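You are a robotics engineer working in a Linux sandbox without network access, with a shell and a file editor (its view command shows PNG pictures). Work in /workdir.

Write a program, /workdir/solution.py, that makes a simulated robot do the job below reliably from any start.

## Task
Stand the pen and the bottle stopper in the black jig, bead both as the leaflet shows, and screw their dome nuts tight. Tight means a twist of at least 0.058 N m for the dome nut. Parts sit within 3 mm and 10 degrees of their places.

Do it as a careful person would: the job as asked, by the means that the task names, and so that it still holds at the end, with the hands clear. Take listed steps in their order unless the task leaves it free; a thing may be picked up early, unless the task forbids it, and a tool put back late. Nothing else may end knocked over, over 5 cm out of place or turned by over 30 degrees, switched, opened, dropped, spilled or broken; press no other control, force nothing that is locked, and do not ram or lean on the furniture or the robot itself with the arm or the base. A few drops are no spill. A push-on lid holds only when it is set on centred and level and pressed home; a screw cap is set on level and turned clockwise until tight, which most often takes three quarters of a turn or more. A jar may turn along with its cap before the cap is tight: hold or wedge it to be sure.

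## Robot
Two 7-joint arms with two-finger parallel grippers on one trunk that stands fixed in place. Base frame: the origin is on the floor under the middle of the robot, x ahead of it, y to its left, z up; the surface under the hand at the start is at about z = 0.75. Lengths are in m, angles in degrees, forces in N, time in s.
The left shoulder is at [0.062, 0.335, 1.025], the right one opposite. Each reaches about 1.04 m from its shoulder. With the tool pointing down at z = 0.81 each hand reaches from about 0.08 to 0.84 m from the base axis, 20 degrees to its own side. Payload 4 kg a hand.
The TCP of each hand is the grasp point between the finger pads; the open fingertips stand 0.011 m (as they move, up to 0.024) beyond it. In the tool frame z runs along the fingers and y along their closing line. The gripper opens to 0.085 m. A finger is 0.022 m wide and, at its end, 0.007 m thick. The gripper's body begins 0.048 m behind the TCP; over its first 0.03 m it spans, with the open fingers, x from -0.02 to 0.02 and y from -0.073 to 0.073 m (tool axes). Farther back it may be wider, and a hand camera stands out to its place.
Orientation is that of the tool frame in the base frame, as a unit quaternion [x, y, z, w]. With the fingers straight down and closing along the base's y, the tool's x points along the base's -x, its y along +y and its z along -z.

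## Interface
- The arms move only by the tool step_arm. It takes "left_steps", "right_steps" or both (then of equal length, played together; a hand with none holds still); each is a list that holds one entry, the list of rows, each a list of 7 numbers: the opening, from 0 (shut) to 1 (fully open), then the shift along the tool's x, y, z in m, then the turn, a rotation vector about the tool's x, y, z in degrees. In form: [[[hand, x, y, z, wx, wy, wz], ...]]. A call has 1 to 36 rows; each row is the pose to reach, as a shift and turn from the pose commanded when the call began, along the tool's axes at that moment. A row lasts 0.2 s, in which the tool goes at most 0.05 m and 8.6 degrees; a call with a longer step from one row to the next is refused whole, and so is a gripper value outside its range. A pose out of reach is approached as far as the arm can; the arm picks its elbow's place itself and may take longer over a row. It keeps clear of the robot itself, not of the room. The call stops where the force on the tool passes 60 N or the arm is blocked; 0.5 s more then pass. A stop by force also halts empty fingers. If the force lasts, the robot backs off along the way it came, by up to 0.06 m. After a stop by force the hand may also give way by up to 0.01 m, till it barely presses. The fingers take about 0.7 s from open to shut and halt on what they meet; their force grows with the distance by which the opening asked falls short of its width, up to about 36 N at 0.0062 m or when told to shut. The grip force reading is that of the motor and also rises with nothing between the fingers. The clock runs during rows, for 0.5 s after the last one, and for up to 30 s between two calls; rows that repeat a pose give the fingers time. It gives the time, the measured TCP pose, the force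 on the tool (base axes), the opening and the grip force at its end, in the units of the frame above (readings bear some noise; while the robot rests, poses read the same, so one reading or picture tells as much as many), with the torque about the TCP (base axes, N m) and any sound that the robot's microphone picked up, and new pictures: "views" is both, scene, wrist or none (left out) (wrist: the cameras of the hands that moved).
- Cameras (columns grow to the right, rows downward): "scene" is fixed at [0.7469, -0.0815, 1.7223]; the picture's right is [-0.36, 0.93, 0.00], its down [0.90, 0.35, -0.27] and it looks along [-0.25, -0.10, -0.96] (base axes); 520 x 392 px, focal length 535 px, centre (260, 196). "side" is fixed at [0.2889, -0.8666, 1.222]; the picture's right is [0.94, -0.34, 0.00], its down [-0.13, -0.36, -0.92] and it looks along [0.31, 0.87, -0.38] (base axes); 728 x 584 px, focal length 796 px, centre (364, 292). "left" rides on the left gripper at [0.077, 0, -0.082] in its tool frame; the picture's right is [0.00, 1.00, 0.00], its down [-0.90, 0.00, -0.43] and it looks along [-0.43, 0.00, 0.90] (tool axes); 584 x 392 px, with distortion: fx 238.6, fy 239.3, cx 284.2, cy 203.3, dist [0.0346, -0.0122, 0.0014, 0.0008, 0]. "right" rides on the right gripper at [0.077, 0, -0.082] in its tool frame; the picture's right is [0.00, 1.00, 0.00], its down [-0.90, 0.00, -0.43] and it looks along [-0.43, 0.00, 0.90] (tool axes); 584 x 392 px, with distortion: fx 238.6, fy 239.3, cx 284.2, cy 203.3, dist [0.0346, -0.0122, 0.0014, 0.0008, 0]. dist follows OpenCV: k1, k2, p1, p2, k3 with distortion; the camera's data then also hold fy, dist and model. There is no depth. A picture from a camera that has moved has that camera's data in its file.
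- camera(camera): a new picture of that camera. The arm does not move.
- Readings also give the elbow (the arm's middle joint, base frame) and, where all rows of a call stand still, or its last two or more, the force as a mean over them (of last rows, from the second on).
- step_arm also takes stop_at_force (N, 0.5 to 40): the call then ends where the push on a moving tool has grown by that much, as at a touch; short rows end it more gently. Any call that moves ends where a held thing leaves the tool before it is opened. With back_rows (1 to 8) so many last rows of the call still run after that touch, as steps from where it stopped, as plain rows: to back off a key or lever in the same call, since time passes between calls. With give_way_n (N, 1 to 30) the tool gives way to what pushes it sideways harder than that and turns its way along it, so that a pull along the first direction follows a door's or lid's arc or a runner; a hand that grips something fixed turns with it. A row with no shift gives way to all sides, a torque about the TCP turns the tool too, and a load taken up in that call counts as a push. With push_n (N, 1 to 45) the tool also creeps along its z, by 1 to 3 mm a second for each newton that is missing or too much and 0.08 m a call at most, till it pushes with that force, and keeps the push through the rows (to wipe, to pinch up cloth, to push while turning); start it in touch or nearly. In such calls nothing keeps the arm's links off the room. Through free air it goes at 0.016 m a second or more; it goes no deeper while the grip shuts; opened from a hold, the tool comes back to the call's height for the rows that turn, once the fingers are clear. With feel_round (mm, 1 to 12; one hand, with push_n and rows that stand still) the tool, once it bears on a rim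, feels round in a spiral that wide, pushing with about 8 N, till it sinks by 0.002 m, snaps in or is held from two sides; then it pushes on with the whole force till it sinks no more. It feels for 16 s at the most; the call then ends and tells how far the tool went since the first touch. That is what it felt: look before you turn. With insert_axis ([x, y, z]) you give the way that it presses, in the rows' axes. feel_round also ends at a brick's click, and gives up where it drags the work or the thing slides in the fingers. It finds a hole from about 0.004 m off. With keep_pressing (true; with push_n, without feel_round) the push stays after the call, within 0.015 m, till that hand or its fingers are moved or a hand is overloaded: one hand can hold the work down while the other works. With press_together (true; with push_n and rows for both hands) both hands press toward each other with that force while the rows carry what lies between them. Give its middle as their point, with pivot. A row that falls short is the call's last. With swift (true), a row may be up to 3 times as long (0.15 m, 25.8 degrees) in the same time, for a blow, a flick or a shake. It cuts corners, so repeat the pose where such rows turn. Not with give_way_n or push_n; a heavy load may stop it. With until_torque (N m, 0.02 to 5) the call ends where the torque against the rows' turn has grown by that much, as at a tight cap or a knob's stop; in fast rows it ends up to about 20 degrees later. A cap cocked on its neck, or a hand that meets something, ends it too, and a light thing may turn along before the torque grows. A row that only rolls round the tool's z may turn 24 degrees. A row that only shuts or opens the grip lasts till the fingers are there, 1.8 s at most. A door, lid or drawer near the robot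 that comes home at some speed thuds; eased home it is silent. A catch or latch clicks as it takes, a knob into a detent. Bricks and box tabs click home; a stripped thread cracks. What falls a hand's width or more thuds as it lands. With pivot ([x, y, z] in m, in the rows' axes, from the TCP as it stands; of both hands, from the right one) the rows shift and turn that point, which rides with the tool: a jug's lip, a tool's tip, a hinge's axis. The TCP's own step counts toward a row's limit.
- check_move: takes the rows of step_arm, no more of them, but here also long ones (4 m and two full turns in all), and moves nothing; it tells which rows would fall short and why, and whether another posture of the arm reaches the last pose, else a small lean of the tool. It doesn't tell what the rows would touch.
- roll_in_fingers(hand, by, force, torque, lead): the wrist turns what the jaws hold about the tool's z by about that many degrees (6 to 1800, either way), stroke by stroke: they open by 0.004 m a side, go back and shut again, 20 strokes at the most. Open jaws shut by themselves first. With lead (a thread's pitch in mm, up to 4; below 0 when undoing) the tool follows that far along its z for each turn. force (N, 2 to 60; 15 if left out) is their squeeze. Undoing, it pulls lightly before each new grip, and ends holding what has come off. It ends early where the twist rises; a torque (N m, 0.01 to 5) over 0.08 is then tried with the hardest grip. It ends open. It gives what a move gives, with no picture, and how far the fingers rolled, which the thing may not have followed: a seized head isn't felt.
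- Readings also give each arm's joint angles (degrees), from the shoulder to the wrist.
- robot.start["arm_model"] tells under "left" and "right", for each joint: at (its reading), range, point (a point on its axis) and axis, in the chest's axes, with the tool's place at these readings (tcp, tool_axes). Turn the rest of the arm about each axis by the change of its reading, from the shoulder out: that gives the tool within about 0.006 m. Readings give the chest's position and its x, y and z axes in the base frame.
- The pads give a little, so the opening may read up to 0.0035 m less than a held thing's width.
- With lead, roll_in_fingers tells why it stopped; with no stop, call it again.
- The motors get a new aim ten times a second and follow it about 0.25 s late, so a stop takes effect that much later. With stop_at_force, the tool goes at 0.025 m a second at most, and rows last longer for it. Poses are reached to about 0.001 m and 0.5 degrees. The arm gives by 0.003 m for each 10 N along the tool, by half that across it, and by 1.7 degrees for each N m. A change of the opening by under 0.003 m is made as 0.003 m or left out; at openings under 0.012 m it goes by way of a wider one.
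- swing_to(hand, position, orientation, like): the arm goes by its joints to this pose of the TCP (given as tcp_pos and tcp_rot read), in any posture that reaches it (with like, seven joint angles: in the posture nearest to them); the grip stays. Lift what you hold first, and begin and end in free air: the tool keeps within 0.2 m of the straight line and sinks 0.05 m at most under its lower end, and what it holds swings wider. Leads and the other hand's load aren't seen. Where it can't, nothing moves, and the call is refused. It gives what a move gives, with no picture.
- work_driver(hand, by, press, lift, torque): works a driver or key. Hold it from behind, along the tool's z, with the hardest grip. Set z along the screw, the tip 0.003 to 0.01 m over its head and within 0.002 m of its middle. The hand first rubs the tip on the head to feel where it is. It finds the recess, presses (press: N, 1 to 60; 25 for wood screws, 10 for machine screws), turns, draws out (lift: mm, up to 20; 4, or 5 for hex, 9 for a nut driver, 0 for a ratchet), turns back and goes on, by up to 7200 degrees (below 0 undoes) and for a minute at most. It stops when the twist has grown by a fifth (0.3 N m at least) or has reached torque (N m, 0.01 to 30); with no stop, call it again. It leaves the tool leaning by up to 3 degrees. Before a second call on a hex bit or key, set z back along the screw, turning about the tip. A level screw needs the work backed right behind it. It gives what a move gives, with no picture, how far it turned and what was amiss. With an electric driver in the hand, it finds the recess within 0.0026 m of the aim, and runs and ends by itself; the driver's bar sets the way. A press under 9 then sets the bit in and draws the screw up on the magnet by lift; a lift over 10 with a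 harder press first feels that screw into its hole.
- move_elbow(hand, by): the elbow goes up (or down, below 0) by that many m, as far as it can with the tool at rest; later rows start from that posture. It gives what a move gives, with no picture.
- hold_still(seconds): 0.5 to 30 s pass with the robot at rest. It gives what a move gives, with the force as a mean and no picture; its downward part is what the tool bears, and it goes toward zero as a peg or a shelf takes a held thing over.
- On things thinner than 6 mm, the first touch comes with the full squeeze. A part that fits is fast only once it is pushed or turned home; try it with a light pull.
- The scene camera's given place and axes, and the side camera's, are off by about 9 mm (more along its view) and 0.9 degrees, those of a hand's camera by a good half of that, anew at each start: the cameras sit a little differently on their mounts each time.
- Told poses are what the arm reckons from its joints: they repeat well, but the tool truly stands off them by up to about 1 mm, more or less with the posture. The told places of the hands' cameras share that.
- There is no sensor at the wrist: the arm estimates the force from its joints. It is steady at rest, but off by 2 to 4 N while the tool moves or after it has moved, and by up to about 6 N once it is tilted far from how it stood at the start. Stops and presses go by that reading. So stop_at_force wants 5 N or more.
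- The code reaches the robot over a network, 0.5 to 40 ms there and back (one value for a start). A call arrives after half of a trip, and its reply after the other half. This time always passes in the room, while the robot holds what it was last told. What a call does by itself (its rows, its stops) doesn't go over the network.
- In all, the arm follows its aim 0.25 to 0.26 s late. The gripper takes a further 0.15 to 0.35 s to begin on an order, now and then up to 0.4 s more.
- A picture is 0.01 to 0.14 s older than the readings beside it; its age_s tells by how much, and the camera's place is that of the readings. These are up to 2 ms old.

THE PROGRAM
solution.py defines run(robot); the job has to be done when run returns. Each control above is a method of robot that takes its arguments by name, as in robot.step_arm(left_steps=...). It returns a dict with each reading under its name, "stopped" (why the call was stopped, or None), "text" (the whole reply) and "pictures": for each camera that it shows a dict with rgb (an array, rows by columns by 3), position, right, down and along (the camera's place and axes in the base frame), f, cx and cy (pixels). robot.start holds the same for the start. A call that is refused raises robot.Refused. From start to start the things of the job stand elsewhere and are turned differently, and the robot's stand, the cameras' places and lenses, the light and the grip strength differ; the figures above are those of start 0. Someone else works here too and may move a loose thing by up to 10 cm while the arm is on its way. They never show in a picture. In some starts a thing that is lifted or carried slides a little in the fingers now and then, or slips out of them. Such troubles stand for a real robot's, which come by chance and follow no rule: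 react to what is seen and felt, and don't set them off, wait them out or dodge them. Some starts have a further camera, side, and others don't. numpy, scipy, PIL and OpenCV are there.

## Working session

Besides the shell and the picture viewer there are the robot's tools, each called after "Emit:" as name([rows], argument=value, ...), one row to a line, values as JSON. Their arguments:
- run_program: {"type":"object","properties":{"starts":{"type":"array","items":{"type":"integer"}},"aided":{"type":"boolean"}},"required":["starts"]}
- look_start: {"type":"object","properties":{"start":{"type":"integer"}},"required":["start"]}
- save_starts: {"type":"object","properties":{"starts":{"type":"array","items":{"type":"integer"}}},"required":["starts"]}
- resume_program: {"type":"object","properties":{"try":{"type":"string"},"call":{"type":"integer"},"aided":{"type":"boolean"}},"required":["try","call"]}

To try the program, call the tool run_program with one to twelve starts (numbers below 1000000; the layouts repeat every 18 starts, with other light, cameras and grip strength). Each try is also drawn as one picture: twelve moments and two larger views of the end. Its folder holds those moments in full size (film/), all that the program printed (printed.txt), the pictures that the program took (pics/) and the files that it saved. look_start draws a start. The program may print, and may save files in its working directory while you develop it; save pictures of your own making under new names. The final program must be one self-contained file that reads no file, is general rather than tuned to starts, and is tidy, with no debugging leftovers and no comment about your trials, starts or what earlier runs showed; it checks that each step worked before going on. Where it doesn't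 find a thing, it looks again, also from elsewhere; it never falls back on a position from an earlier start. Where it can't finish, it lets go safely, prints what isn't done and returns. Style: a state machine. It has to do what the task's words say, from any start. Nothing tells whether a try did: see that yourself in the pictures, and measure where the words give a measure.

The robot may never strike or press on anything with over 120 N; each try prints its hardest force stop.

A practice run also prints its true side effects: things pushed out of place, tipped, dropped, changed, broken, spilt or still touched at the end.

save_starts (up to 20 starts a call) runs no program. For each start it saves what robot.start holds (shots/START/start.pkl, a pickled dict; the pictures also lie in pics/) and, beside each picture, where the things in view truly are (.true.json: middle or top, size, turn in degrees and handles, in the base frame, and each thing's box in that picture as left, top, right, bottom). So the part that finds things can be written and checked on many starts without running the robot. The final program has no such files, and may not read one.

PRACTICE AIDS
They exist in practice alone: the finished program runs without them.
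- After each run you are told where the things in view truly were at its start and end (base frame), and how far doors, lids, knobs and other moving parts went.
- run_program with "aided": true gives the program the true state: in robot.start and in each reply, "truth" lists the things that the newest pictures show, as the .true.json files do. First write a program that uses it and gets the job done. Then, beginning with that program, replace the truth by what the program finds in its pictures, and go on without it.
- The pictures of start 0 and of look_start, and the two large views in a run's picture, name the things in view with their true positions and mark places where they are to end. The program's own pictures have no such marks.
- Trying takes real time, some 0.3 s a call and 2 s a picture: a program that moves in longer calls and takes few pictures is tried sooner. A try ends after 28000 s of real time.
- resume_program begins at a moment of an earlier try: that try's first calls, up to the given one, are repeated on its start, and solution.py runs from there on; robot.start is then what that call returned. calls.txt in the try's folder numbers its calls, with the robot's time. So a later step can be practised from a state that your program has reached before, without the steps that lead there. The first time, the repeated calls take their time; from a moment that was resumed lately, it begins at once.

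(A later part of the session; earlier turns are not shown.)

View /workdir/v/a.png

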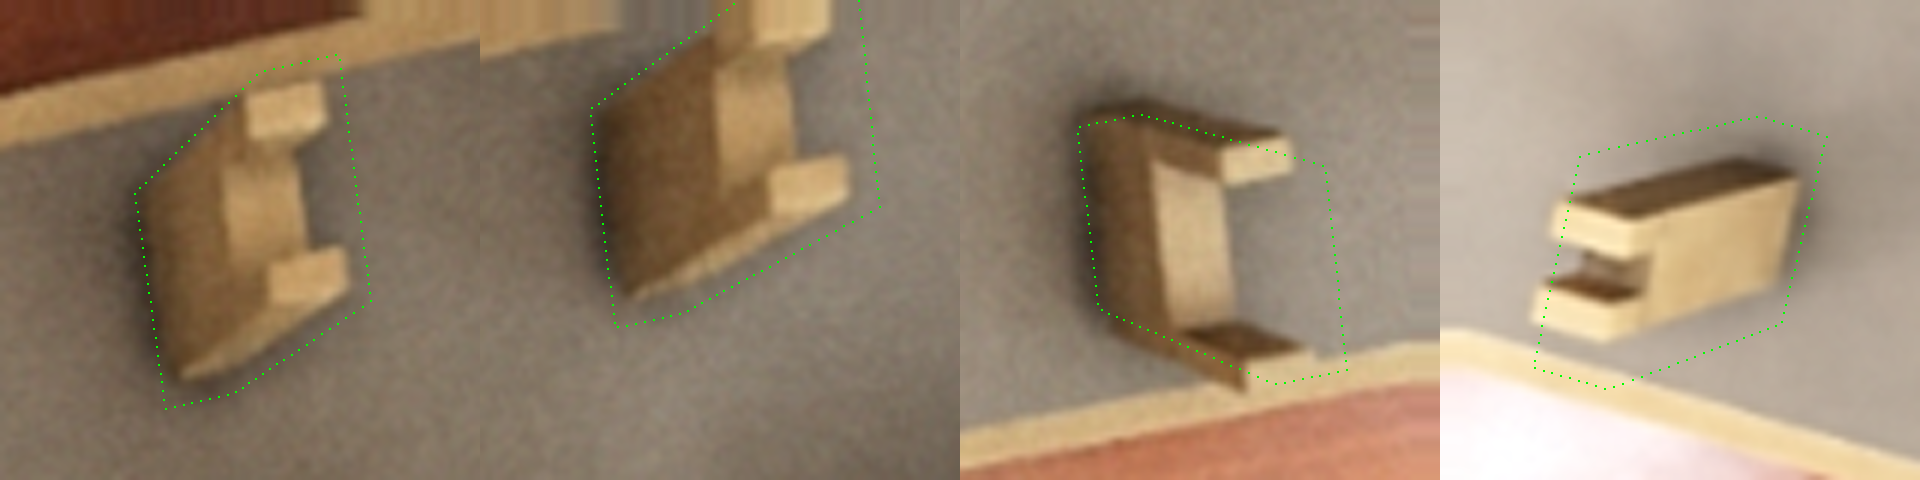

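```bash
cd /workdir && wc -l src/*.py dev/*.py && cat src/a_base.py
```

```text
   264 src/a_base.py
   254 src/b_arm.py
   403 src/c_vision.py
     6 dev/calls.py
    27 dev/cam.py
    28 dev/e1.py
    27 dev/e2.py
    49 dev/e3.py
    61 dev/e4.py
    24 dev/e5.py
    26 dev/e6.py
     9 dev/e7.py
    21 dev/e8.py
    22 dev/e9.py
   183 dev/job0.py
    26 dev/kin.py
    12 dev/last.py
    40 dev/lib0.py
    61 dev/lib1.py
    44 dev/lib2.py
    54 dev/mock.py
    20 dev/mont.py
    13 dev/show.py
    35 dev/t1.py
    22 dev/t10.py
    32 dev/t11.py
    31 dev/t12.py
     8 dev/t13.py
    13 dev/t2.py
    11 dev/t3.py
    17 dev/t4.py
    21 dev/t5.py
    12 dev/t6.py
    13 dev/t7.py
    17 dev/t8.py
    14 dev/t9.py
    33 dev/v0.py
  1953 total
"""Stand the pen and the bottle stopper in the jig, bead them as the leaflet shows and screw on their dome nuts."""
from copy import copy
from dataclasses import dataclass, field, replace
from itertools import product

import cv2
import numpy as np
from scipy import ndimage
from scipy.optimize import least_squares
from scipy.spatial.transform import Rotation

MM = 0.001
EX, EY, EZ = np.eye(3)

# ---------------------------------------------------------------- the job and the shapes of its things

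TABLE = 0.750                 # height of the table top
MAT = TABLE + 0.026           # height of the mat in the tray
TRAY = (0.110, 0.250)         # half the tray's depth and width
PLATE = (0.033, 0.074)        # half the depth and width of the jig's plate
CRUISE = MAT + 0.222          # at this height a hand and its load clear all that stands in the jig

LEAFLET = (("pink", "silver"), ("gold", "teal"), ("white", "gold"),
           ("gold", "blue"), ("purple", "gold"), ("silver", "yellow"), ("nut", "nut"))
TIGHT = 0.075                 # twist asked for at a dome nut, N m
PITCH = 0.7                   # of the rods' thread, mm


@dataclass(frozen=True)
class Shape:
    """A solid of revolution, made of convex pieces; each is a row of (place along the axis, radius) in mm."""
    pieces: tuple
    bore: float = 0.0         # radius of its hole
    capped: bool = False      # the hole is open at the foot alone

    @property
    def length(self):
        return self.pieces[-1][-1][0] * MM

    @property
    def width(self):
        return 2 * max(r for piece in self.pieces for _, r in piece) * MM


ROUND = Shape((tuple((7.5 + s, np.sqrt(9.4 ** 2 - s * s)) for s in np.linspace(-7.5, 7.5, 11)),), 2.3)
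FACETED = Shape((((0, 5.3), (4, 8.3), (10, 8.3), (14, 5.3)),), 2.3)
SPACER = Shape((((0, 6), (1, 6.9), (7, 6.9), (8, 6)),), 2.3)
NUT = Shape((((0, 7.5), (9.5, 7.5), (12, 7), (14.5, 5.5), (16.3, 3.2), (17, 0.5)),), 2.4, True)
PEN = Shape((((0, 1), (14, 5.5)), ((14, 5.5), (79, 5.5)), ((79, 5.5), (85, 5.5)), ((85, 2), (160, 2))))
STOPPER = Shape((((0, 2), (25, 9.5)), ((25, 9.5), (44, 9.5)), ((44, 12.5), (57, 12.5)), ((57, 2), (132, 2))))
SHAPES = {"pink": ROUND, "teal": ROUND, "purple": ROUND, "yellow": ROUND, "white": FACETED, "blue": FACETED,
          "gold": SPACER, "silver": SPACER, "nut": NUT, "pen": PEN, "stopper": STOPPER}
# The colour of each bead against that of the mat: the logarithms of brightness, red over green and blue over green.
TINTS = {"pink": (-0.14, 0.61, 0.39), "teal": (-0.27, -0.84, 0.15), "purple": (-0.23, 0.37, 0.93),
         "yellow": (-0.10, 0.08, -0.95), "white": (0.38, -0.08, 0.10), "blue": (-0.22, -0.38, 0.69),
         "gold": (-0.24, 0.14, -0.70), "silver": (0.05, -0.05, 0.08), "nut": (0.09, -0.03, 0.06)}


@dataclass(frozen=True)
class Socket:
    """How a pen or stopper is taken and how it stands in the jig."""
    side: float       # the socket's place along the plate
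    radius: float
    bore: float
    top: float        # height of the socket's rim
    foot: float       # height of the standing part's point
    seat: float       # height at which the first bead rests
    grasp: float      # distance from the point to the lowest corner of the fingers
    bite: float       # how far that corner reaches under the part's axis
    hold: float       # height at which the standing part is held against turning
    girth: float      # the part's width where it is gripped


SOCKETS = {
    "pen": Socket(0.042, 0.014, 0.0056, MAT + 0.054, MAT + 0.010, MAT + 0.095, 0.052, 0.010, MAT + 0.074, 0.011),
    "stopper": Socket(-0.042, 0.018, 0.010, MAT + 0.0595, MAT + 0.014, MAT + 0.071, 0.0635, 0.013, MAT + 0.074, 0.025),
}

# ---------------------------------------------------------------- geometry


def unit(v):
    v = np.asarray(v, float)
    return v / np.linalg.norm(v)


def flat(v):
    return np.array([v[0], v[1], 0.0])


def at(point, height):
    return np.array([point[0], point[1], height])


def turn(axis, degrees):
    x, y, z = unit(axis)
    cross = np.array([[0, -z, y], [z, 0, -x], [-y, x, 0]])
    angle = np.radians(degrees)
    return np.eye(3) + np.sin(angle) * cross + (1 - np.cos(angle)) * cross @ cross


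def rotvec(matrix):
    return Rotation.from_matrix(matrix).as_rotvec(degrees=True)


def bearing(v):
    return np.degrees(np.arctan2(v[1], v[0]))


def angle_between(a, b):
    return np.degrees(np.arccos(np.clip(unit(a) @ unit(b), -1, 1)))


def align(a, b):
    """The least turn that takes direction a to direction b."""
    axis = np.cross(a, b)
    return turn(axis, angle_between(a, b)) if np.linalg.norm(axis) > 1e-9 else np.eye(3)


def lean(heading, tilt):
    """Tool axes with the fingers down, tilted forward along the heading, and the camera on the far side."""
    return turn(EZ, heading) @ turn(EY, -tilt) @ np.diag([1.0, -1.0, -1.0])


@dataclass(frozen=True)
class Pose:
    p: np.ndarray
    R: np.ndarray

    @staticmethod
    def putting(point, place, R):
        """The pose with these axes that brings a point of the tool frame to a place."""
        return Pose(place - R @ point, R)

    def world(self, points):
        return np.asarray(points) @ self.R.T + self.p

    def local(self, points):
        return (np.asarray(points) - self.p) @ self.R

    def moved(self, shift):
        return Pose(self.p + shift, self.R)

    def raised_to(self, height):
        return Pose(at(self.p, height), self.R)

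    def towards(self, other, step, degrees=8.0):
        """Evenly spaced poses from this one, left out, to the other."""
        twist = rotvec(self.R.T @ other.R)
        count = int(np.ceil(max(np.linalg.norm(other.p - self.p) / step, np.linalg.norm(twist) / degrees, 1e-6)))
        return [Pose(self.p + (other.p - self.p) * k / count,
                     self.R @ Rotation.from_rotvec(twist * k / count, degrees=True).as_matrix())
                for k in range(1, count + 1)]


def trace(poses, step, degrees=8.0):
    return [pose for a, b in zip(poses, poses[1:]) for pose in a.towards(b, step, degrees)]


# ---------------------------------------------------------------- the arms

STROKE = 0.085                # the gripper's full opening
PAD = 0.011                   # half a finger's width
FINGERTIP = 0.0237            # how far the nearly shut fingers reach beyond the TCP


def hand_balls(opening):
    """Balls (x, y, z, radius) in the tool frame that stand for the hand."""
    w = opening / 2
    half = [(x, w + 0.004, z, 0.005) for x in (-0.007, 0.007) for z in (0.019, 0.008, -0.004, -0.014)]
    half += [(x, w + 0.012, z, 0.009) for x in (-0.006, 0.006) for z in (-0.005, -0.022)]
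    half += [(0, w + 0.022, -0.030, 0.012), (0, 0.044 + w / 2, -0.050, 0.012), (0, 0.056, -0.068, 0.014),
             (0.011, 0.012 + w / 2, -0.052, 0.010), (-0.011, 0.012 + w / 2, -0.052, 0.010),
             (0, 0.016, -0.092, 0.030), (0.060, 0.025, -0.160, 0.025)]
    middle = [(0, 0, z, 0.044) for z in (-0.12, -0.16, -0.20, -0.25, -0.30)]
    middle += [(0.085, 0, -0.098, 0.027), (0.055, 0, -0.110, 0.015), (-0.050, 0, -0.120, 0.028)]
    return np.array(half + [(x, -y, z, r) for x, y, z, r in half] + middle)


class Chain:
    """Kinematics of one arm."""

    def __init__(self, start, name):
        model = start["arm_model"][name]
        axes, origin = np.array(start["chest axes"], float).T, np.array(start["chest position"], float)
        self.side = 1 if name == "left" else -1
        self.given, self.limits = np.array(model["at"], float), np.array(model["range"], float)
        self.points = np.array(model["point"]) @ axes.T + origin
        self.axes = np.array([unit(axes @ a) for a in model["axis"]])
        self.tool = Pose(axes @ model["tcp"] + origin, axes @ np.array(model["tool_axes"]).T)
        self.upright, points, directions = self.forward(np.zeros(7))
        self.signs = np.sign(directions.sum(1))
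        self.shoulder = points[1]
        self.links = np.diff([points[1, 2], points[3, 2], points[5, 2], self.upright.p[2]])

    def forward(self, joints):
        R, t, points, axes = np.eye(3), np.zeros(3), [], []
        for point, axis, angle in zip(self.points, self.axes, joints - self.given):
            points.append(R @ point + t)
            axes.append(R @ axis)
            M = turn(axis, angle)
            t, R = t + R @ (point - M @ point), R @ M
        return Pose(R @ self.tool.p + t, R @ self.tool.R), np.array(points), np.array(axes)

    def follow(self, pose, joints):
        """The joints with which the arm comes to a nearby pose, or None."""
        for _ in range(12):
            now, points, axes = self.forward(joints)
            error = np.r_[pose.p - now.p, np.radians(rotvec(pose.R @ now.R.T))]
            if np.abs(error).max() < 5e-4:
                return joints
            J = np.vstack([np.cross(axes, now.p - points).T, axes.T])
            joints = joints + np.degrees(J.T @ np.linalg.solve(J @ J.T + 1e-5 * np.eye(6), error))
        return None

    def wrist(self, pose):
        return pose.p - self.links[2] * pose.R[:, 2] - self.shoulder

    def slack(self, pose):
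        """How far the wrist is from being too far from the shoulder, or too near it or the trunk."""
        wrist = self.wrist(pose)
        distance = np.linalg.norm(wrist)
        return min(self.links[0] + self.links[1] - 0.007 - distance, distance - 0.27, wrist[0] - 0.14)

    def posture(self, pose, swivel, flip):
        """Joints for a pose, with the elbow swivelled outward from upright and the wrist bent one way or the other."""
        if self.slack(pose) < 0:
            return None
        wrist = self.wrist(pose)
        distance, line = np.linalg.norm(wrist), unit(wrist)
        along = (self.links[0] ** 2 - self.links[1] ** 2 + distance ** 2) / (2 * distance)
        out = turn(line, -self.side * swivel) @ unit(EZ - line * line[2])
        elbow = along * line + np.sqrt(self.links[0] ** 2 - along ** 2) * out
        joints = [bearing(elbow), angle_between(elbow, EZ)]
        M = turn(EZ, joints[0]) @ turn(EY, joints[1])
        forearm = M.T @ (wrist - elbow)
        joints += [bearing(forearm), angle_between(forearm, EZ)]
        W = (M @ turn(EZ, joints[2]) @ turn(EY, joints[3])).T @ pose.R @ self.upright.R.T
        joints += [bearing(flip * W[:, 2]), flip * angle_between(W[:, 2], EZ), bearing(flip * W[2] * [-1, 1, 1])]
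        return self.follow(pose, np.array(joints) * self.signs)

    def swivel(self, joints):
        points = self.forward(joints)[1]
        line = unit(points[5] - points[1])
        up, elbow = unit(EZ - line * line[2]), points[3] - points[1]
        return -self.side * np.degrees(np.arctan2(elbow @ np.cross(line, up), elbow @ up))

    def margin(self, joints):
        """Degrees to spare before a joint's end, a straight wrist, or an elbow too far in or down."""
        if joints is None:
            return -np.inf
        ends = np.minimum(joints - self.limits[:, 0], self.limits[:, 1] - joints)
        swivel = self.swivel(joints)
        return min(ends.min(), abs(joints[5]) - 5, swivel + 5, 85 - swivel)

    def path_margin(self, joints, poses):
        """The least margin along straight moves through the poses."""
        least = np.inf
        for pose in trace([self.forward(joints)[0], *poses], 0.04):
            joints = self.follow(pose, joints)
            least = min(least, self.margin(joints))
            if least < 0:
                break
        return least
```

```bash
cd /workdir && cat src/b_arm.py
```

```text
class Trouble(Exception):
    """Something that keeps a step from being done."""


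class Link:
    """The robot together with its latest readings."""

    def __init__(self, robot):
        self.robot, self.readings = robot, robot.start

    def call(self, control, **arguments):
        self.readings = getattr(self.robot, control)(**arguments)
        return self.readings

    def picture(self, camera):
        return self.robot.camera(camera=camera)["pictures"][camera]


class Arm:
    """One arm with its gripper."""

    MARGIN = 8.0

    def __init__(self, link, bench, name):
        self.link, self.bench, self.name, self.partner = link, bench, name, None
        self.chain = Chain(link.robot.start, name)
        self.opening = min(self.width, STROKE)
        self.home = Pose(at(self.chain.shoulder + [0.36, 0.065 * self.chain.side, 0], CRUISE + 0.05), lean(0, 20))

    def reading(self, key):
        return self.link.readings[f"{self.name}_{key}"]

    @property
    def pose(self):
        return Pose(np.array(self.reading("tcp_pos"), float), Rotation.from_quat(self.reading("tcp_rot")).as_matrix())

    @property
    def joints(self):
        return np.array(self.reading("joint angles"), float)

    @property
    def width(self):
        return self.reading("gripper_width")

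    def heading(self, place):
        return bearing(place - self.chain.shoulder)

    def play(self, rows, **options):
        rows = [[self.opening / STROKE, *map(float, row)] for row in rows]
        return not self.link.call("step_arm", **{f"{self.name}_steps": [rows]}, **options)["stopped"]

    def glide(self, *poses, step=0.045, opening=None, **options):
        """Move through the poses in straight lines; False if the arm was stopped on the way."""
        if opening is not None:
            self.opening = opening
        ahead = trace([self.pose, *poses], step)
        while ahead:
            origin, rows = self.pose, []
            while ahead and len(rows) < 35 and (not rows or np.linalg.norm(rows[-1][3:]) < 165):
                pose = ahead.pop(0)
                rows.append(np.r_[origin.local(pose.p), rotvec(origin.R.T @ pose.R)])
            if not self.play(rows + rows[-1:], **options):
                return False
        return True

    def settle(self, pose):
        """Move to the pose and take out what error is left."""
        return self.glide(pose, step=0.02) and (np.linalg.norm(self.pose.p - pose.p) < 0.6 * MM or self.glide(pose))

    def feel(self, pose, force=6):
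        """Move gently towards the pose; True if something was touched on the way."""
        return not self.glide(pose, step=0.002, stop_at_force=force)

    def grip(self, opening):
        self.opening = opening
        self.play([np.zeros(6)] * 2)
        return self.width

    def swing(self, joints):
        """Go by the joints, in stretches short enough to keep to the straight way between the postures."""
        first = self.joints
        count = int(np.ceil(np.abs(joints - first).max() / 75))
        for k in range(1, count + 1):
            like = first + (joints - first) * k / count
            pose = self.chain.forward(like)[0]
            try:
                self.link.call("swing_to", hand=self.name, position=pose.p.tolist(), like=like.tolist(),
                               orientation=Rotation.from_matrix(pose.R).as_quat().tolist())
            except self.link.robot.Refused:
                if k == count:
                    return False
        return not self.link.readings["stopped"]

    def postures(self, path):
        """Postures at the path's first pose from which the rest can be followed, the easiest first."""
        found = []
        for swivel, flip in product((35, 50, 20, 65), (1, -1)):
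            joints = self.chain.posture(path[0], swivel, flip)
            if self.chain.margin(joints) > self.MARGIN:
                margin = self.chain.path_margin(joints, path[1:])
                if margin > self.MARGIN:
                    found.append((np.abs(joints - self.joints).max() / 10 - min(margin, 25), joints))
        return [joints for _, joints in sorted(found, key=lambda pair: pair[0])]

    def rise(self):
        if self.pose.p[2] < CRUISE - 0.003:
            self.glide(self.pose.raised_to(CRUISE))

    def gates(self, pose):
        """Poses in free air, behind and above the given one, at which the arm may change its posture."""
        back = unit(flat(self.chain.shoulder - pose.p))
        gates = [pose.moved(back * behind + EZ * above) for behind, above in ((0.1, 0.05), (0.04, 0.08), (0, 0.08))]
        return [gate for gate in gates if self.chain.slack(gate) > 0] + [pose]

    def gap(self, poses):
        """The least gap between this hand, at these poses, and the bench or the other arm."""
        balls = hand_balls(STROKE)
        elbow, wrist = self.partner.chain.forward(self.partner.joints)[1][[3, 5]]
        others = np.vstack([self.partner.pose.world(balls[:, :3]), np.linspace(elbow, wrist, 7)])
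        radii = balls[:, 3, None] + np.r_[balls[:, 3], [0.05] * 7]
        gaps = [(np.linalg.norm(pose.world(balls[:, :3])[:, None] - others, axis=2) - radii).min() for pose in poses]
        return min(self.bench.clearance(poses, STROKE), *gaps)

    def sweep_gap(self, joints):
        return self.gap([self.chain.forward(q)[0] for q in np.linspace(self.joints, joints, 20)])

    def enter(self, path):
        """Bring the hand, through free air, to the path's first pose in a posture fit for all of the path."""
        self.rise()
        for by_way_of_home in (False, True):
            if by_way_of_home:
                self.retire()
            if self.chain.path_margin(self.joints, path) > self.MARGIN and self.glide(path[0]):
                return
            for gate in self.gates(path[0]):
                for joints in self.postures([gate, *path]):
                    if self.sweep_gap(joints) > 0.03 and self.swing(joints) and self.glide(path[0]):
                        return
        raise Trouble(f"the {self.name} arm finds no way to its place")

    def retire(self):
        """Go to the waiting place at the arm's own side."""
        if np.linalg.norm(self.pose.p - self.home.p) < 0.01 and angle_between(self.pose.R[:, 0], self.home.R[:, 0]) < 5:
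            return
        self.rise()
        if self.chain.path_margin(self.joints, [self.home]) > self.MARGIN and self.glide(self.home):
            return
        joints = self.chain.posture(self.home, 35, 1)
        if self.sweep_gap(joints) < 0.08:
            self.glide(*[gate for gate in self.gates(self.pose) if self.chain.path_margin(self.joints, [gate]) > 0][:1])
        if not self.swing(joints):
            raise Trouble(f"the {self.name} arm can't get to its waiting place")


# ---------------------------------------------------------------- what is known of the bench


@dataclass
class Thing:
    """A part as it was seen: the middle of its foot or point, and the way its axis runs from there."""
    kind: str
    base: np.ndarray
    axis: np.ndarray = field(default_factory=lambda: EZ)
    score: float = 0.0

    @property
    def shape(self):
        return SHAPES[self.kind]

    @property
    def middle(self):
        return self.base + self.axis * self.shape.length / 2

    @property
    def upright(self):
        return self.axis[2] > 0.95

    def columns(self):
        """Upright cylinders (x, y, radius, top) that cover it."""
        if self.upright:
            return [(*self.base[:2], self.shape.width / 2, self.base[2] + self.shape.length)]
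        places = [(self.base + self.axis * s * MM, r * MM) for piece in self.shape.pieces
                  for s, r in np.linspace(piece[0], piece[-1], 5)]
        return [(*p[:2], max(r, 0.007), p[2] + max(r, 0.007)) for p, r in places]


@dataclass
class Post:
    """A socket of the jig and what stands in it."""
    name: str
    place: np.ndarray
    stands: bool = False
    beads: list = field(default_factory=list)
    tight: bool = False

    @property
    def socket(self):
        return SOCKETS[self.name]

    @property
    def tip(self):
        return self.socket.foot + SHAPES[self.name].length

    @property
    def seat(self):
        return self.socket.seat + sum(SHAPES[kind].length for kind in self.beads)

    def columns(self):
        columns = [(self.socket.radius, self.socket.top)]
        if self.stands:
            columns += [(0.0125, self.socket.seat), (0.011, self.seat), (0.004, self.tip)]
        return [(*self.place[:2], radius, top) for radius, top in columns]


class Bench:
    """The jig, the tray round it and the loose parts."""

    def __init__(self):
        self.frame = None
        self.posts = {}
        self.loose = []

    def set_jig(self, middle, heading):
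        self.frame = Pose(flat(middle), turn(EZ, heading))
        for name, socket in SOCKETS.items():
            place = self.frame.world([0, socket.side, 0])
            self.posts.setdefault(name, Post(name, place)).place = place

    def ground(self, points):
        """Height of the mat or the table under the points."""
        local = self.frame.local(points)
        return np.where((np.abs(local[..., 0]) < TRAY[0]) & (np.abs(local[..., 1]) < TRAY[1]), MAT, TABLE)

    def clearance(self, poses, opening, without=()):
        """The least gap between the hand at these poses and what stands about; the fingertips may touch down."""
        balls = hand_balls(opening)
        centres = np.concatenate([pose.world(balls[:, :3]) for pose in poses])
        radii, fingers = np.tile(balls[:, 3], len(poses)), np.tile(balls[:, 2] > -0.025, len(poses))
        if self.frame is None:
            return (centres[:, 2] - radii).min() - MAT - 0.1
        local = self.frame.local(centres)
        back = TRAY[0] + np.minimum(0.41 * (centres[:, 2] - TABLE), 0.085)
        gaps = [(back - local[:, 0] - radii).min(), (centres[:, 2] - radii - self.ground(centres))[~fingers].min()]
        columns = [(*self.frame.world([0, y, 0])[:2], PLATE[0], MAT + 0.010) for y in (-0.05, 0, 0.05)]
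        for thing in [*self.posts.values(), *self.loose]:
            if not any(thing is other for other in without):
                columns += thing.columns()
        for x, y, radius, top in columns:
            aside, above = np.hypot(centres[:, 0] - x, centres[:, 1] - y) - radius, centres[:, 2] - top
            gap = np.hypot(np.maximum(aside, 0), np.maximum(above, 0)) + np.minimum(np.maximum(aside, above), 0)
            gaps.append((gap - radii).min())
        return min(gaps)
```

```bash
cd /workdir && cat src/c_vision.py
```

```text
# ---------------------------------------------------------------- pictures and outlines

UNMOVED = Pose(np.zeros(3), np.eye(3))
DARK, ANY, BRIGHT = 1, 0, -1  # how the inside of an outline compares with what lies round it


def blur(image, sigma):
    return cv2.GaussianBlur(image, (0, 0), sigma)


def sample(image, pixels):
    """The image's values at these pixels; zero outside it."""
    grid = np.asarray(pixels, np.float32).reshape(-1, pixels.shape[-2], 2)
    return cv2.remap(image, grid, None, cv2.INTER_LINEAR).reshape(pixels.shape[:-1] + image.shape[2:])


class View:
    """A picture, freed of distortion, with the place from which it was taken."""

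    def __init__(self, picture, mount=UNMOVED, hand=UNMOVED, opening=None):
        axes = np.array([picture[key] for key in ("right", "down", "along")], float).T
        self.told = Pose(np.array(picture["position"], float), Rotation.from_matrix(axes).as_matrix())
        self.mount, self.hand = mount, hand
        self.lens = np.array([[picture["f"], 0, picture["cx"]], [0, picture.get("fy", picture["f"]), picture["cy"]],
                              [0, 0, 1]], float)
        size = picture["rgb"].shape[1::-1]
        maps = cv2.initUndistortRectifyMap(self.lens, np.array(picture.get("dist", [0.0] * 5)), None, self.lens, size,
                                           cv2.CV_32FC1)
        self.colour = cv2.remap(picture["rgb"], *maps, cv2.INTER_CUBIC, borderMode=cv2.BORDER_REPLICATE).astype(np.float32)
        self.edges = self.all_edges = self.edge_field()
        self.blurred = {}
        self.free = np.ones(size[::-1], np.float32)
        if opening is not None:
            self.cover(hand, opening)

    def edge_field(self):
        """For each pixel: the strength of an edge by its doubled angle, and by the way in which it gets brighter."""
        smooth = blur(np.sqrt(self.colour + 8), 0.6)
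        gx, gy = cv2.Scharr(smooth, -1, 1, 0) / 32, cv2.Scharr(smooth, -1, 0, 1) / 32
        energy = (gx ** 2 + gy ** 2).sum(2) + 1e-9
        strength = np.log1p(energy / max(4 * np.median(energy), 0.03))
        either = np.dstack([(gx ** 2 - gy ** 2).sum(2), (2 * gx * gy).sum(2)]) * (strength / energy)[..., None]
        signed = np.dstack([gx.sum(2), gy.sum(2)]) * (strength / np.sqrt(3 * energy))[..., None]
        return np.dstack([either, signed]).astype(np.float32)

    def blurred_edges(self, sigma):
        if sigma not in self.blurred:
            self.blurred[sigma] = blur(self.edges, sigma) if sigma else self.edges
        return self.blurred[sigma]

    def cover(self, hand, opening):
        """Mark what a hand hides."""
        for *centre, radius in hand_balls(opening):
            u, v, depth = self.homogeneous(hand.world(centre))
            if depth > 0.035:
                cv2.circle(self.free, (int(u / depth), int(v / depth)), int(self.lens[0, 0] * radius / depth) + 3, 0, -1)
        self.edges = self.all_edges * self.free[..., None]

    def from_hand(self):
        """The same view in the tool frame, with the fingers and what they hold in sight."""
        view = copy(self)
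        view.told = Pose(self.hand.local(self.told.p), self.hand.R.T @ self.told.R)
        view.edges, view.blurred = self.all_edges, {}
        return view

    @property
    def pose(self):
        return Pose(self.told.world(self.mount.p), self.told.R @ self.mount.R)

    def homogeneous(self, points):
        return self.pose.local(points) @ self.lens.T

    def project(self, points):
        h = self.homogeneous(points)
        return h[..., :2] / np.maximum(h[..., 2:], 0.01)

    def on_level(self, pixels, height):
        """Where the rays through these pixels come to that height."""
        pose = self.pose
        rays = np.insert(pixels, 2, 1, axis=-1) @ np.linalg.inv(self.lens).T @ pose.R.T
        return pose.p + rays * ((height - pose.p[2]) / rays[..., 2])[..., None]

    def scale(self, point):
        """The length that a pixel spans at this point."""
        return max(self.homogeneous(point)[2], 0.01) / self.lens[0, 0]

    def shows(self, points):
        return sample(self.free, self.project(np.atleast_2d(points))) > 0.5


@dataclass
class Solid:
    """A convex body: points that span it, and rims on it. Its outline and each rim have a weight and a shade."""
    cloud: np.ndarray
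    rims: list = field(default_factory=list)
    weight: float = 1.0
    shade: int = ANY


UNIT_CIRCLE = np.array([turn(EZ, angle) @ EX for angle in range(0, 360, 10)])


def circle(centre, axis, radius):
    return centre + radius * UNIT_CIRCLE @ align(EZ, axis).T


def rectangle(frame, half, height):
    return frame.world([[x * half[0], y * half[1], height] for x, y in ((1, 1), (-1, 1), (-1, -1), (1, -1))])


def revolved(view, shape, base, axis):
    """A shape's pieces as solids, the nearest first."""
    eye, ring, solids = (view.pose.p - base) @ axis, circle(0, axis, MM), []
    for piece in sorted(shape.pieces, key=lambda piece: abs((piece[0][0] + piece[-1][0]) * MM / 2 - eye)):
        rings = [base + axis * s * MM + ring * r for s, r in piece]
        solid = Solid(np.concatenate(rings))
        for end, way in ((0, -1), (-1, 1)):
            if way * (eye - piece[end][0] * MM) > 0:
                solid.rims.append((rings[end], 0.4, ANY))
                if shape.bore and (way < 0 or not shape.capped):
                    solid.rims.append((rings[end].mean(0) + ring * shape.bore, 2.0, DARK))
        solids.append(solid)
    return solids


def within(polygon, pixels, margin):
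    """Which pixels lie so far inside a convex polygon."""
    sides = np.roll(polygon, -1, 0) - polygon
    inward = np.c_[-sides[:, 1], sides[:, 0]] / (np.linalg.norm(sides, axis=1)[:, None] + 1e-9)
    inward *= np.sign(((polygon.mean(0) - polygon) * inward).sum(1))[:, None]
    return (pixels @ inward.T - (polygon * inward).sum(1) > margin).all(1)


def outline(view, solids, spacing=1.5):
    """Points on the visible edges of solids that hide one another in their order, with weights for the edge field."""
    points, weights, hulls = [], [], []
    for solid in solids:
        pixels = view.project(solid.cloud)
        corners = cv2.convexHull(pixels.astype(np.float32), returnPoints=False)[:, 0]
        for loop, weight, shade in [(solid.cloud[corners], solid.weight, solid.shade), *solid.rims]:
            loop = np.vstack([loop, loop[:1]])
            run = np.r_[0, np.cumsum(np.linalg.norm(np.diff(view.project(loop), axis=0), axis=1))]
            stations = np.linspace(0, run[-1], int(np.clip(run[-1] / spacing, 10, 300)), endpoint=False)
            spots = np.stack([np.interp(stations, run, loop[:, k]) for k in range(3)], 1)
            seen = view.project(spots)
            along = np.roll(seen, -1, 0) - np.roll(seen, 1, 0)
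            out = np.c_[along[:, 1], -along[:, 0]] / (np.linalg.norm(along, axis=1)[:, None] + 1e-9)
            x, y = (out * np.sign(((seen - seen.mean(0)) * out).sum())).T
            keep = np.full(len(spots), weight > 0)
            for hull in hulls:
                keep &= ~within(hull, seen, -0.5)
            points.append(spots[keep])
            either = shade == ANY
            weights.append(weight * np.c_[either * (x * x - y * y), either * 2 * x * y, shade * x, shade * y][keep])
        hulls.append(pixels[corners])
    return np.concatenate(points), np.concatenate(weights)


def fit(views, solids, ways, reach, spacing=1.5, cells=4000, refine=True):
    """Move the solids along the ways, by up to the reach, till their outline lies best on the edges in the views.

    solids(view) gives the solids. A way is a direction, or a function that gives one for each point.
    The result is how far they moved along each way, and the mean strength of the edges under the outline.
    """
    traces, total, pixel = [], 1e-9, np.inf
    for view in views:
        points, weights = outline(view, solids(view), spacing)
        start = view.homogeneous(points)
        rates = [view.homogeneous(points + (way(points) if callable(way) else way)) - start for way in ways]
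        traces.append((view, start.astype(np.float32), np.float32(rates).reshape(len(ways), -1), np.float32(weights)))
        total += np.linalg.norm(weights, axis=1).sum()
        pixel = min(pixel, view.scale(points.mean(0)))
    reach = np.broadcast_to(reach, len(ways)).astype(float)
    best, step = np.zeros(len(ways)), max(0.8 * pixel, (np.prod(2 * reach) / cells) ** (1 / len(ways)))
    while True:
        grid = best + np.array(list(product(*[np.arange(-n, n + 1) * step for n in np.round(reach / step)])))
        scores = np.zeros(len(grid))
        for (view, start, rates, weights), first in product(traces, range(0, len(grid), 1000)):
            h = start + (np.float32(grid[first:first + 1000]) @ rates).reshape(-1, *start.shape)
            edges = sample(view.blurred_edges(round(0.4 * step / pixel)), h[..., :2] / np.maximum(h[..., 2:], 0.01))
            scores[first:first + 1000] += edges.reshape(len(h), -1) @ weights.ravel()
        best = grid[scores.argmax()]
        if step < 0.15 * pixel or not refine:
            return best, scores.max() / total
        step /= 2.2
        reach = np.full(len(ways), 2 * step)


def spin(centre, axis, arm):
    """A way to move: a small turn, measured by how far it takes a point at arm's length."""
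    return lambda points: np.cross(axis, points - centre) / arm


# ---------------------------------------------------------------- finding things


def part_solids(view, thing):
    """The solids of a part. Of a chrome dome among light things little shows but the room that it mirrors."""
    solids = revolved(view, thing.shape, thing.base, thing.axis)
    if thing.shape.capped:
        glint = thing.base + thing.axis * (thing.shape.length - thing.shape.width / 2) + EZ * 0.0027
        solids[0].weight = 0.4
        solids[0].rims.append((circle(glint, unit(view.pose.p - glint), 0.0054), 1.0, BRIGHT))
    return solids


def tray_solids(frame):
    return [Solid(rectangle(frame, TRAY, MAT - 0.001), [(rectangle(frame, np.subtract(TRAY, 0.006), MAT), 0.5, DARK)])]


def socket_solid(socket, place):
    top = at(place, socket.top)
    rim = circle(top, EZ, socket.radius)
    return Solid(np.vstack([rim, circle(at(place, MAT + 0.010), EZ, socket.radius)]),
                 [(rim, 0.5, ANY), (circle(top, EZ, socket.bore), 3.0, DARK)])


def jig_solids(view, frame):
    sockets = [socket_solid(socket, frame.world([0, socket.side, 0])) for socket in SOCKETS.values()]
    corners = np.vstack([rectangle(frame, PLATE, MAT), rectangle(frame, PLATE, MAT + 0.010)])
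    plate = Solid(corners + frame.R[:, 0] * 0.0023, shade=DARK)
    return [*sorted(sockets, key=lambda solid: np.linalg.norm(solid.cloud[0] - view.pose.p)), plate]


def refine_frame(views, solids, frame, reach, arm):
    """Shift and turn a flat frame till the solids that it carries fit the views."""
    for reach in (reach, 0.002):
        (x, y, swing), score = fit(views, lambda view: solids(view, frame), [EX, EY, spin(frame.p, EZ, arm)], reach, 3)
        frame = Pose(frame.p + [x, y, 0], turn(EZ, np.degrees(swing / arm)) @ frame.R)
    return frame, score


def search_frame(view, solids, middle, reach, headings, arm):
    """The place and heading, within reach of the middle, at which the solids fit the view best."""
    found = []
    for heading in headings:
        frame = Pose(flat(middle), turn(EZ, heading))
        shift, score = fit([view], lambda view: solids(view, frame), [EX, EY], reach, 8, refine=False)
        found.append((score, frame.moved([*shift, 0])))
    found.sort(key=lambda pair: -pair[0])
    return max((refine_frame([view], solids, frame, 0.012, arm) for _, frame in found[:4]), key=lambda pair: pair[1])


def find_tray(view):
    middle = view.on_level(view.lens[:2, 2], MAT)
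    return search_frame(view, lambda _, frame: tray_solids(frame), middle, 0.25, range(-40, 41, 4), TRAY[1])


def find_jig(view, tray):
    return search_frame(view, jig_solids, tray.p, (0.11, 0.2), range(0, 360, 10), PLATE[1])


def level_grid(frame, half, height, step):
    x, y = np.meshgrid(np.arange(-half[0], half[0], step), np.arange(-half[1], half[1], step))
    return frame.world(np.stack([x, y, np.full_like(x, height)], -1))


def tint(view, thing, mat):
    """A part's colour against the mat's."""
    facing = unit(view.pose.p - thing.middle)
    spots = np.vstack([circle(thing.middle, facing, share * thing.shape.width / 2) for share in (0.5, 0.65, 0.8)])
    red, green, blue = np.log((np.median(sample(view.colour, view.project(spots)), 0) + 8) / (mat + 8))
    return np.array([(red + green + blue) / 3, red - green, blue - green])


def mat_colour(view, tray):
    spots = level_grid(tray, np.subtract(TRAY, 0.01), MAT, 0.008).reshape(-1, 3)
    spots = spots[view.shows(spots)]
    return np.median(sample(view.colour, view.project(spots)), 0) if len(spots) else np.full(3, 150.0)


def tint_error(seen, kind):
    return np.linalg.norm((seen - TINTS[kind]) * (0.4, 1, 1)) / (0.2 + 0.25 * np.linalg.norm(TINTS[kind][1:]))


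def resting(kind, middle, ground, axis):
    shape = SHAPES[kind]
    height = shape.length / 2 if axis[2] else shape.width / 2
    return Thing(kind, at(middle, ground + height) - axis * shape.length / 2, axis)


def identify(view, spot, ground, mat, kinds, axes):
    """The bead or nut, of these kinds and with one of these axes, that best accounts for what shows at a spot."""
    colour = tint(view, resting("white", spot, ground, EZ), mat)
    found = []
    for kind, axis in product(kinds, axes):
        if tint_error(colour, kind) < 3:
            thing = resting(kind, spot, ground, axis)
            shift, score = fit([view], lambda view: part_solids(view, thing), [EX, EY], 0.007)
            thing.base = thing.base + [*shift, 0]
            thing.score = score - 0.8 * tint_error(tint(view, thing, mat), kind) ** 2
            found.append(thing)
    return max(found, key=lambda thing: thing.score, default=None)


def busy_spots(view, frame, half, height):
    """The places of an area round which a bead's worth of edges gathers, the busiest first."""
    grid = level_grid(frame, half, height, MM)
    pixels = view.project(grid)
    strength = np.maximum(sample(np.linalg.norm(view.edges[..., :2], axis=2), pixels) - 0.7, 0)
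    ringed = blur(strength, 5) - blur(strength, 12)
    whole = cv2.erode(sample(view.free, pixels), np.ones((15, 15))) > 0.5
    steep = np.linalg.norm((grid - view.pose.p)[..., :2], axis=2) < 1.2 * (view.pose.p[2] - height)
    peaks = (ringed == ndimage.maximum_filter(ringed, 17)) & (ringed > 0.08) & whole & steep
    return grid[peaks][np.argsort(-ringed[peaks])]


def find_beads(view, tray):
    mat = mat_colour(view, tray)
    spots = busy_spots(view, tray, np.subtract(TRAY, 0.008), MAT + 0.008)[:40]
    things = [identify(view, spot, MAT, mat, TINTS, [EZ]) for spot in spots]
    return [thing for thing in things if thing]


def finger_solids(opening):
    """The light strips on the fingers' near sides, in the tool frame; they lie so at an opening of about 35 mm."""
    strips = [np.array([[PAD, side * (opening / 2 + y), z] for y, z in
                        ((0.0017, -0.0145), (0.0017, 0.0194), (0.0068, 0.0194), (0.0068, -0.0145))]) for side in (1, -1)]
    return [Solid(strip, [(strip, 1.0, BRIGHT)]) for strip in strips]


def calibrate(views, opening, tray):
    """How a camera truly sits: so that the fingers show where they are, and each bead at one place in all views."""
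    def seat(x):
        for view in views:
            view.mount = Pose(x[:3] * MM, Rotation.from_rotvec(x[3:] / 10, degrees=True).as_matrix())

    def spread(x):
        seat(x)
        places = np.array([view.on_level(seen, heights) for view, seen in zip(views, pixels)])
        fingers = views[0].from_hand().pose.world(fingers_seen) @ sight / MM * (4, 4, 0.7)
        return np.r_[np.nan_to_num(places - np.nanmean(places, 0))[..., :2].ravel() / MM, fingers, x / 30]

    near = [view.from_hand() for view in views]
    line = unit(-near[0].pose.p)
    sight = np.array([np.cross(EY, line), EY, line]).T
    shift, score = fit(near, lambda _: finger_solids(opening), sight.T, (0.013, 0.013, 0.028), cells=12000)
    fingers_seen = near[0].pose.local(sight @ shift)
    x = np.r_[-sight @ shift @ near[0].pose.R / MM, 0, 0, 0]
    seat(x)
    for tolerance in (2.0, 0.4):
        sights = [[thing for thing in find_beads(view, tray) if thing.score > 1.5 and thing.kind != "nut"] for view in views]
        heights = np.array([MAT + thing.shape.length for thing in sights[0]])
        pixels = np.full((len(views), len(heights), 2), np.nan)
        for (i, view), (j, first) in product(enumerate(views), enumerate(sights[0])):
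            for thing in sights[i]:
                if thing.kind == first.kind and np.linalg.norm(thing.base - first.base) < 0.024:
                    pixels[i, j] = view.project(at(thing.base, heights[j]))
        x = least_squares(spread, x, loss="cauchy", f_scale=tolerance).x
        errors = np.abs(spread(x)[:-9])
    return views[0].mount, np.isfinite(pixels[..., 0]).sum(1), np.median(errors[errors > 0]), score, spread(x)[-9:-6]


def pivoted(thing, centre, axis, degrees):
    R = turn(axis, degrees)
    return replace(thing, base=centre + R @ (thing.base - centre), axis=R @ thing.axis)


def held_solids(view, thing):
    solids = revolved(view, thing.shape, thing.base, thing.axis)
    solids[0].rims = [(rim, 0.5 if shade else weight, ANY) for rim, weight, shade in solids[0].rims]
    return solids


def find_held(views, thing):
    """Where, in the tool frame, a bead or nut truly sits between the fingers."""
    views = [view.from_hand() for view in views]
    line = unit(thing.middle - views[0].pose.p)
    across, found = np.cross(EY, line), []
    for tilt in range(-40, 41, 4):
        guess = pivoted(thing, thing.middle, EY, tilt)
        shift, score = fit(views, lambda view: held_solids(view, guess), [across, EY], (0.008, 0.001))
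        found.append(replace(guess, base=guess.base + shift @ [across, EY], score=score - (tilt / 60) ** 2))
    return max(found, key=lambda thing: thing.score)


def post_solids(view, post, axis=EZ):
    """What shows of a standing part above its socket, with its beads."""
    shape, socket = SHAPES[post.name], post.socket
    point, solids = at(post.place, socket.foot), []
    height = socket.seat - socket.foot
    for kind in post.beads:
        bead = replace(SHAPES[kind], bore=0)
        solids = revolved(view, bead, point + axis * height, axis) + solids
        height += bead.length
    rod = Shape((((height / MM, 2), (shape.length / MM, 2)),))
    sunk = (socket.top - socket.foot) / MM
    body = Shape(tuple(((max(a, sunk), r), end) for (a, r), end in shape.pieces[:-1] if end[0] > sunk))
    tip = point + axis * (shape.length - 0.001)
    glint = Solid(circle(tip, unit(view.pose.p - tip), 0.002), weight=3.0, shade=BRIGHT)
    return [glint, *revolved(view, rod, point, axis), *solids, *revolved(view, body, point, axis)]


def find_post(views, post):
    """The tip of a standing part's rod, how far the part sits above its place, and how well it shows."""
    point, length = at(post.place, post.socket.foot), SHAPES[post.name].length
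    ways = [spin(point, EY, length), spin(point, -EX, length)]
    (x, y, z), score = fit(views, lambda view: post_solids(view, post), [*ways, EZ], (0.006, 0.006, 0.003))
    axis = unit([x, y, length])
    (dx, dy), clear = fit(views, lambda view: post_solids(view, post, axis)[:2], [EX, EY], 0.0012)
    return point + axis * length + [dx, dy, 0], z, score, clear, np.array([dx,dy])
```

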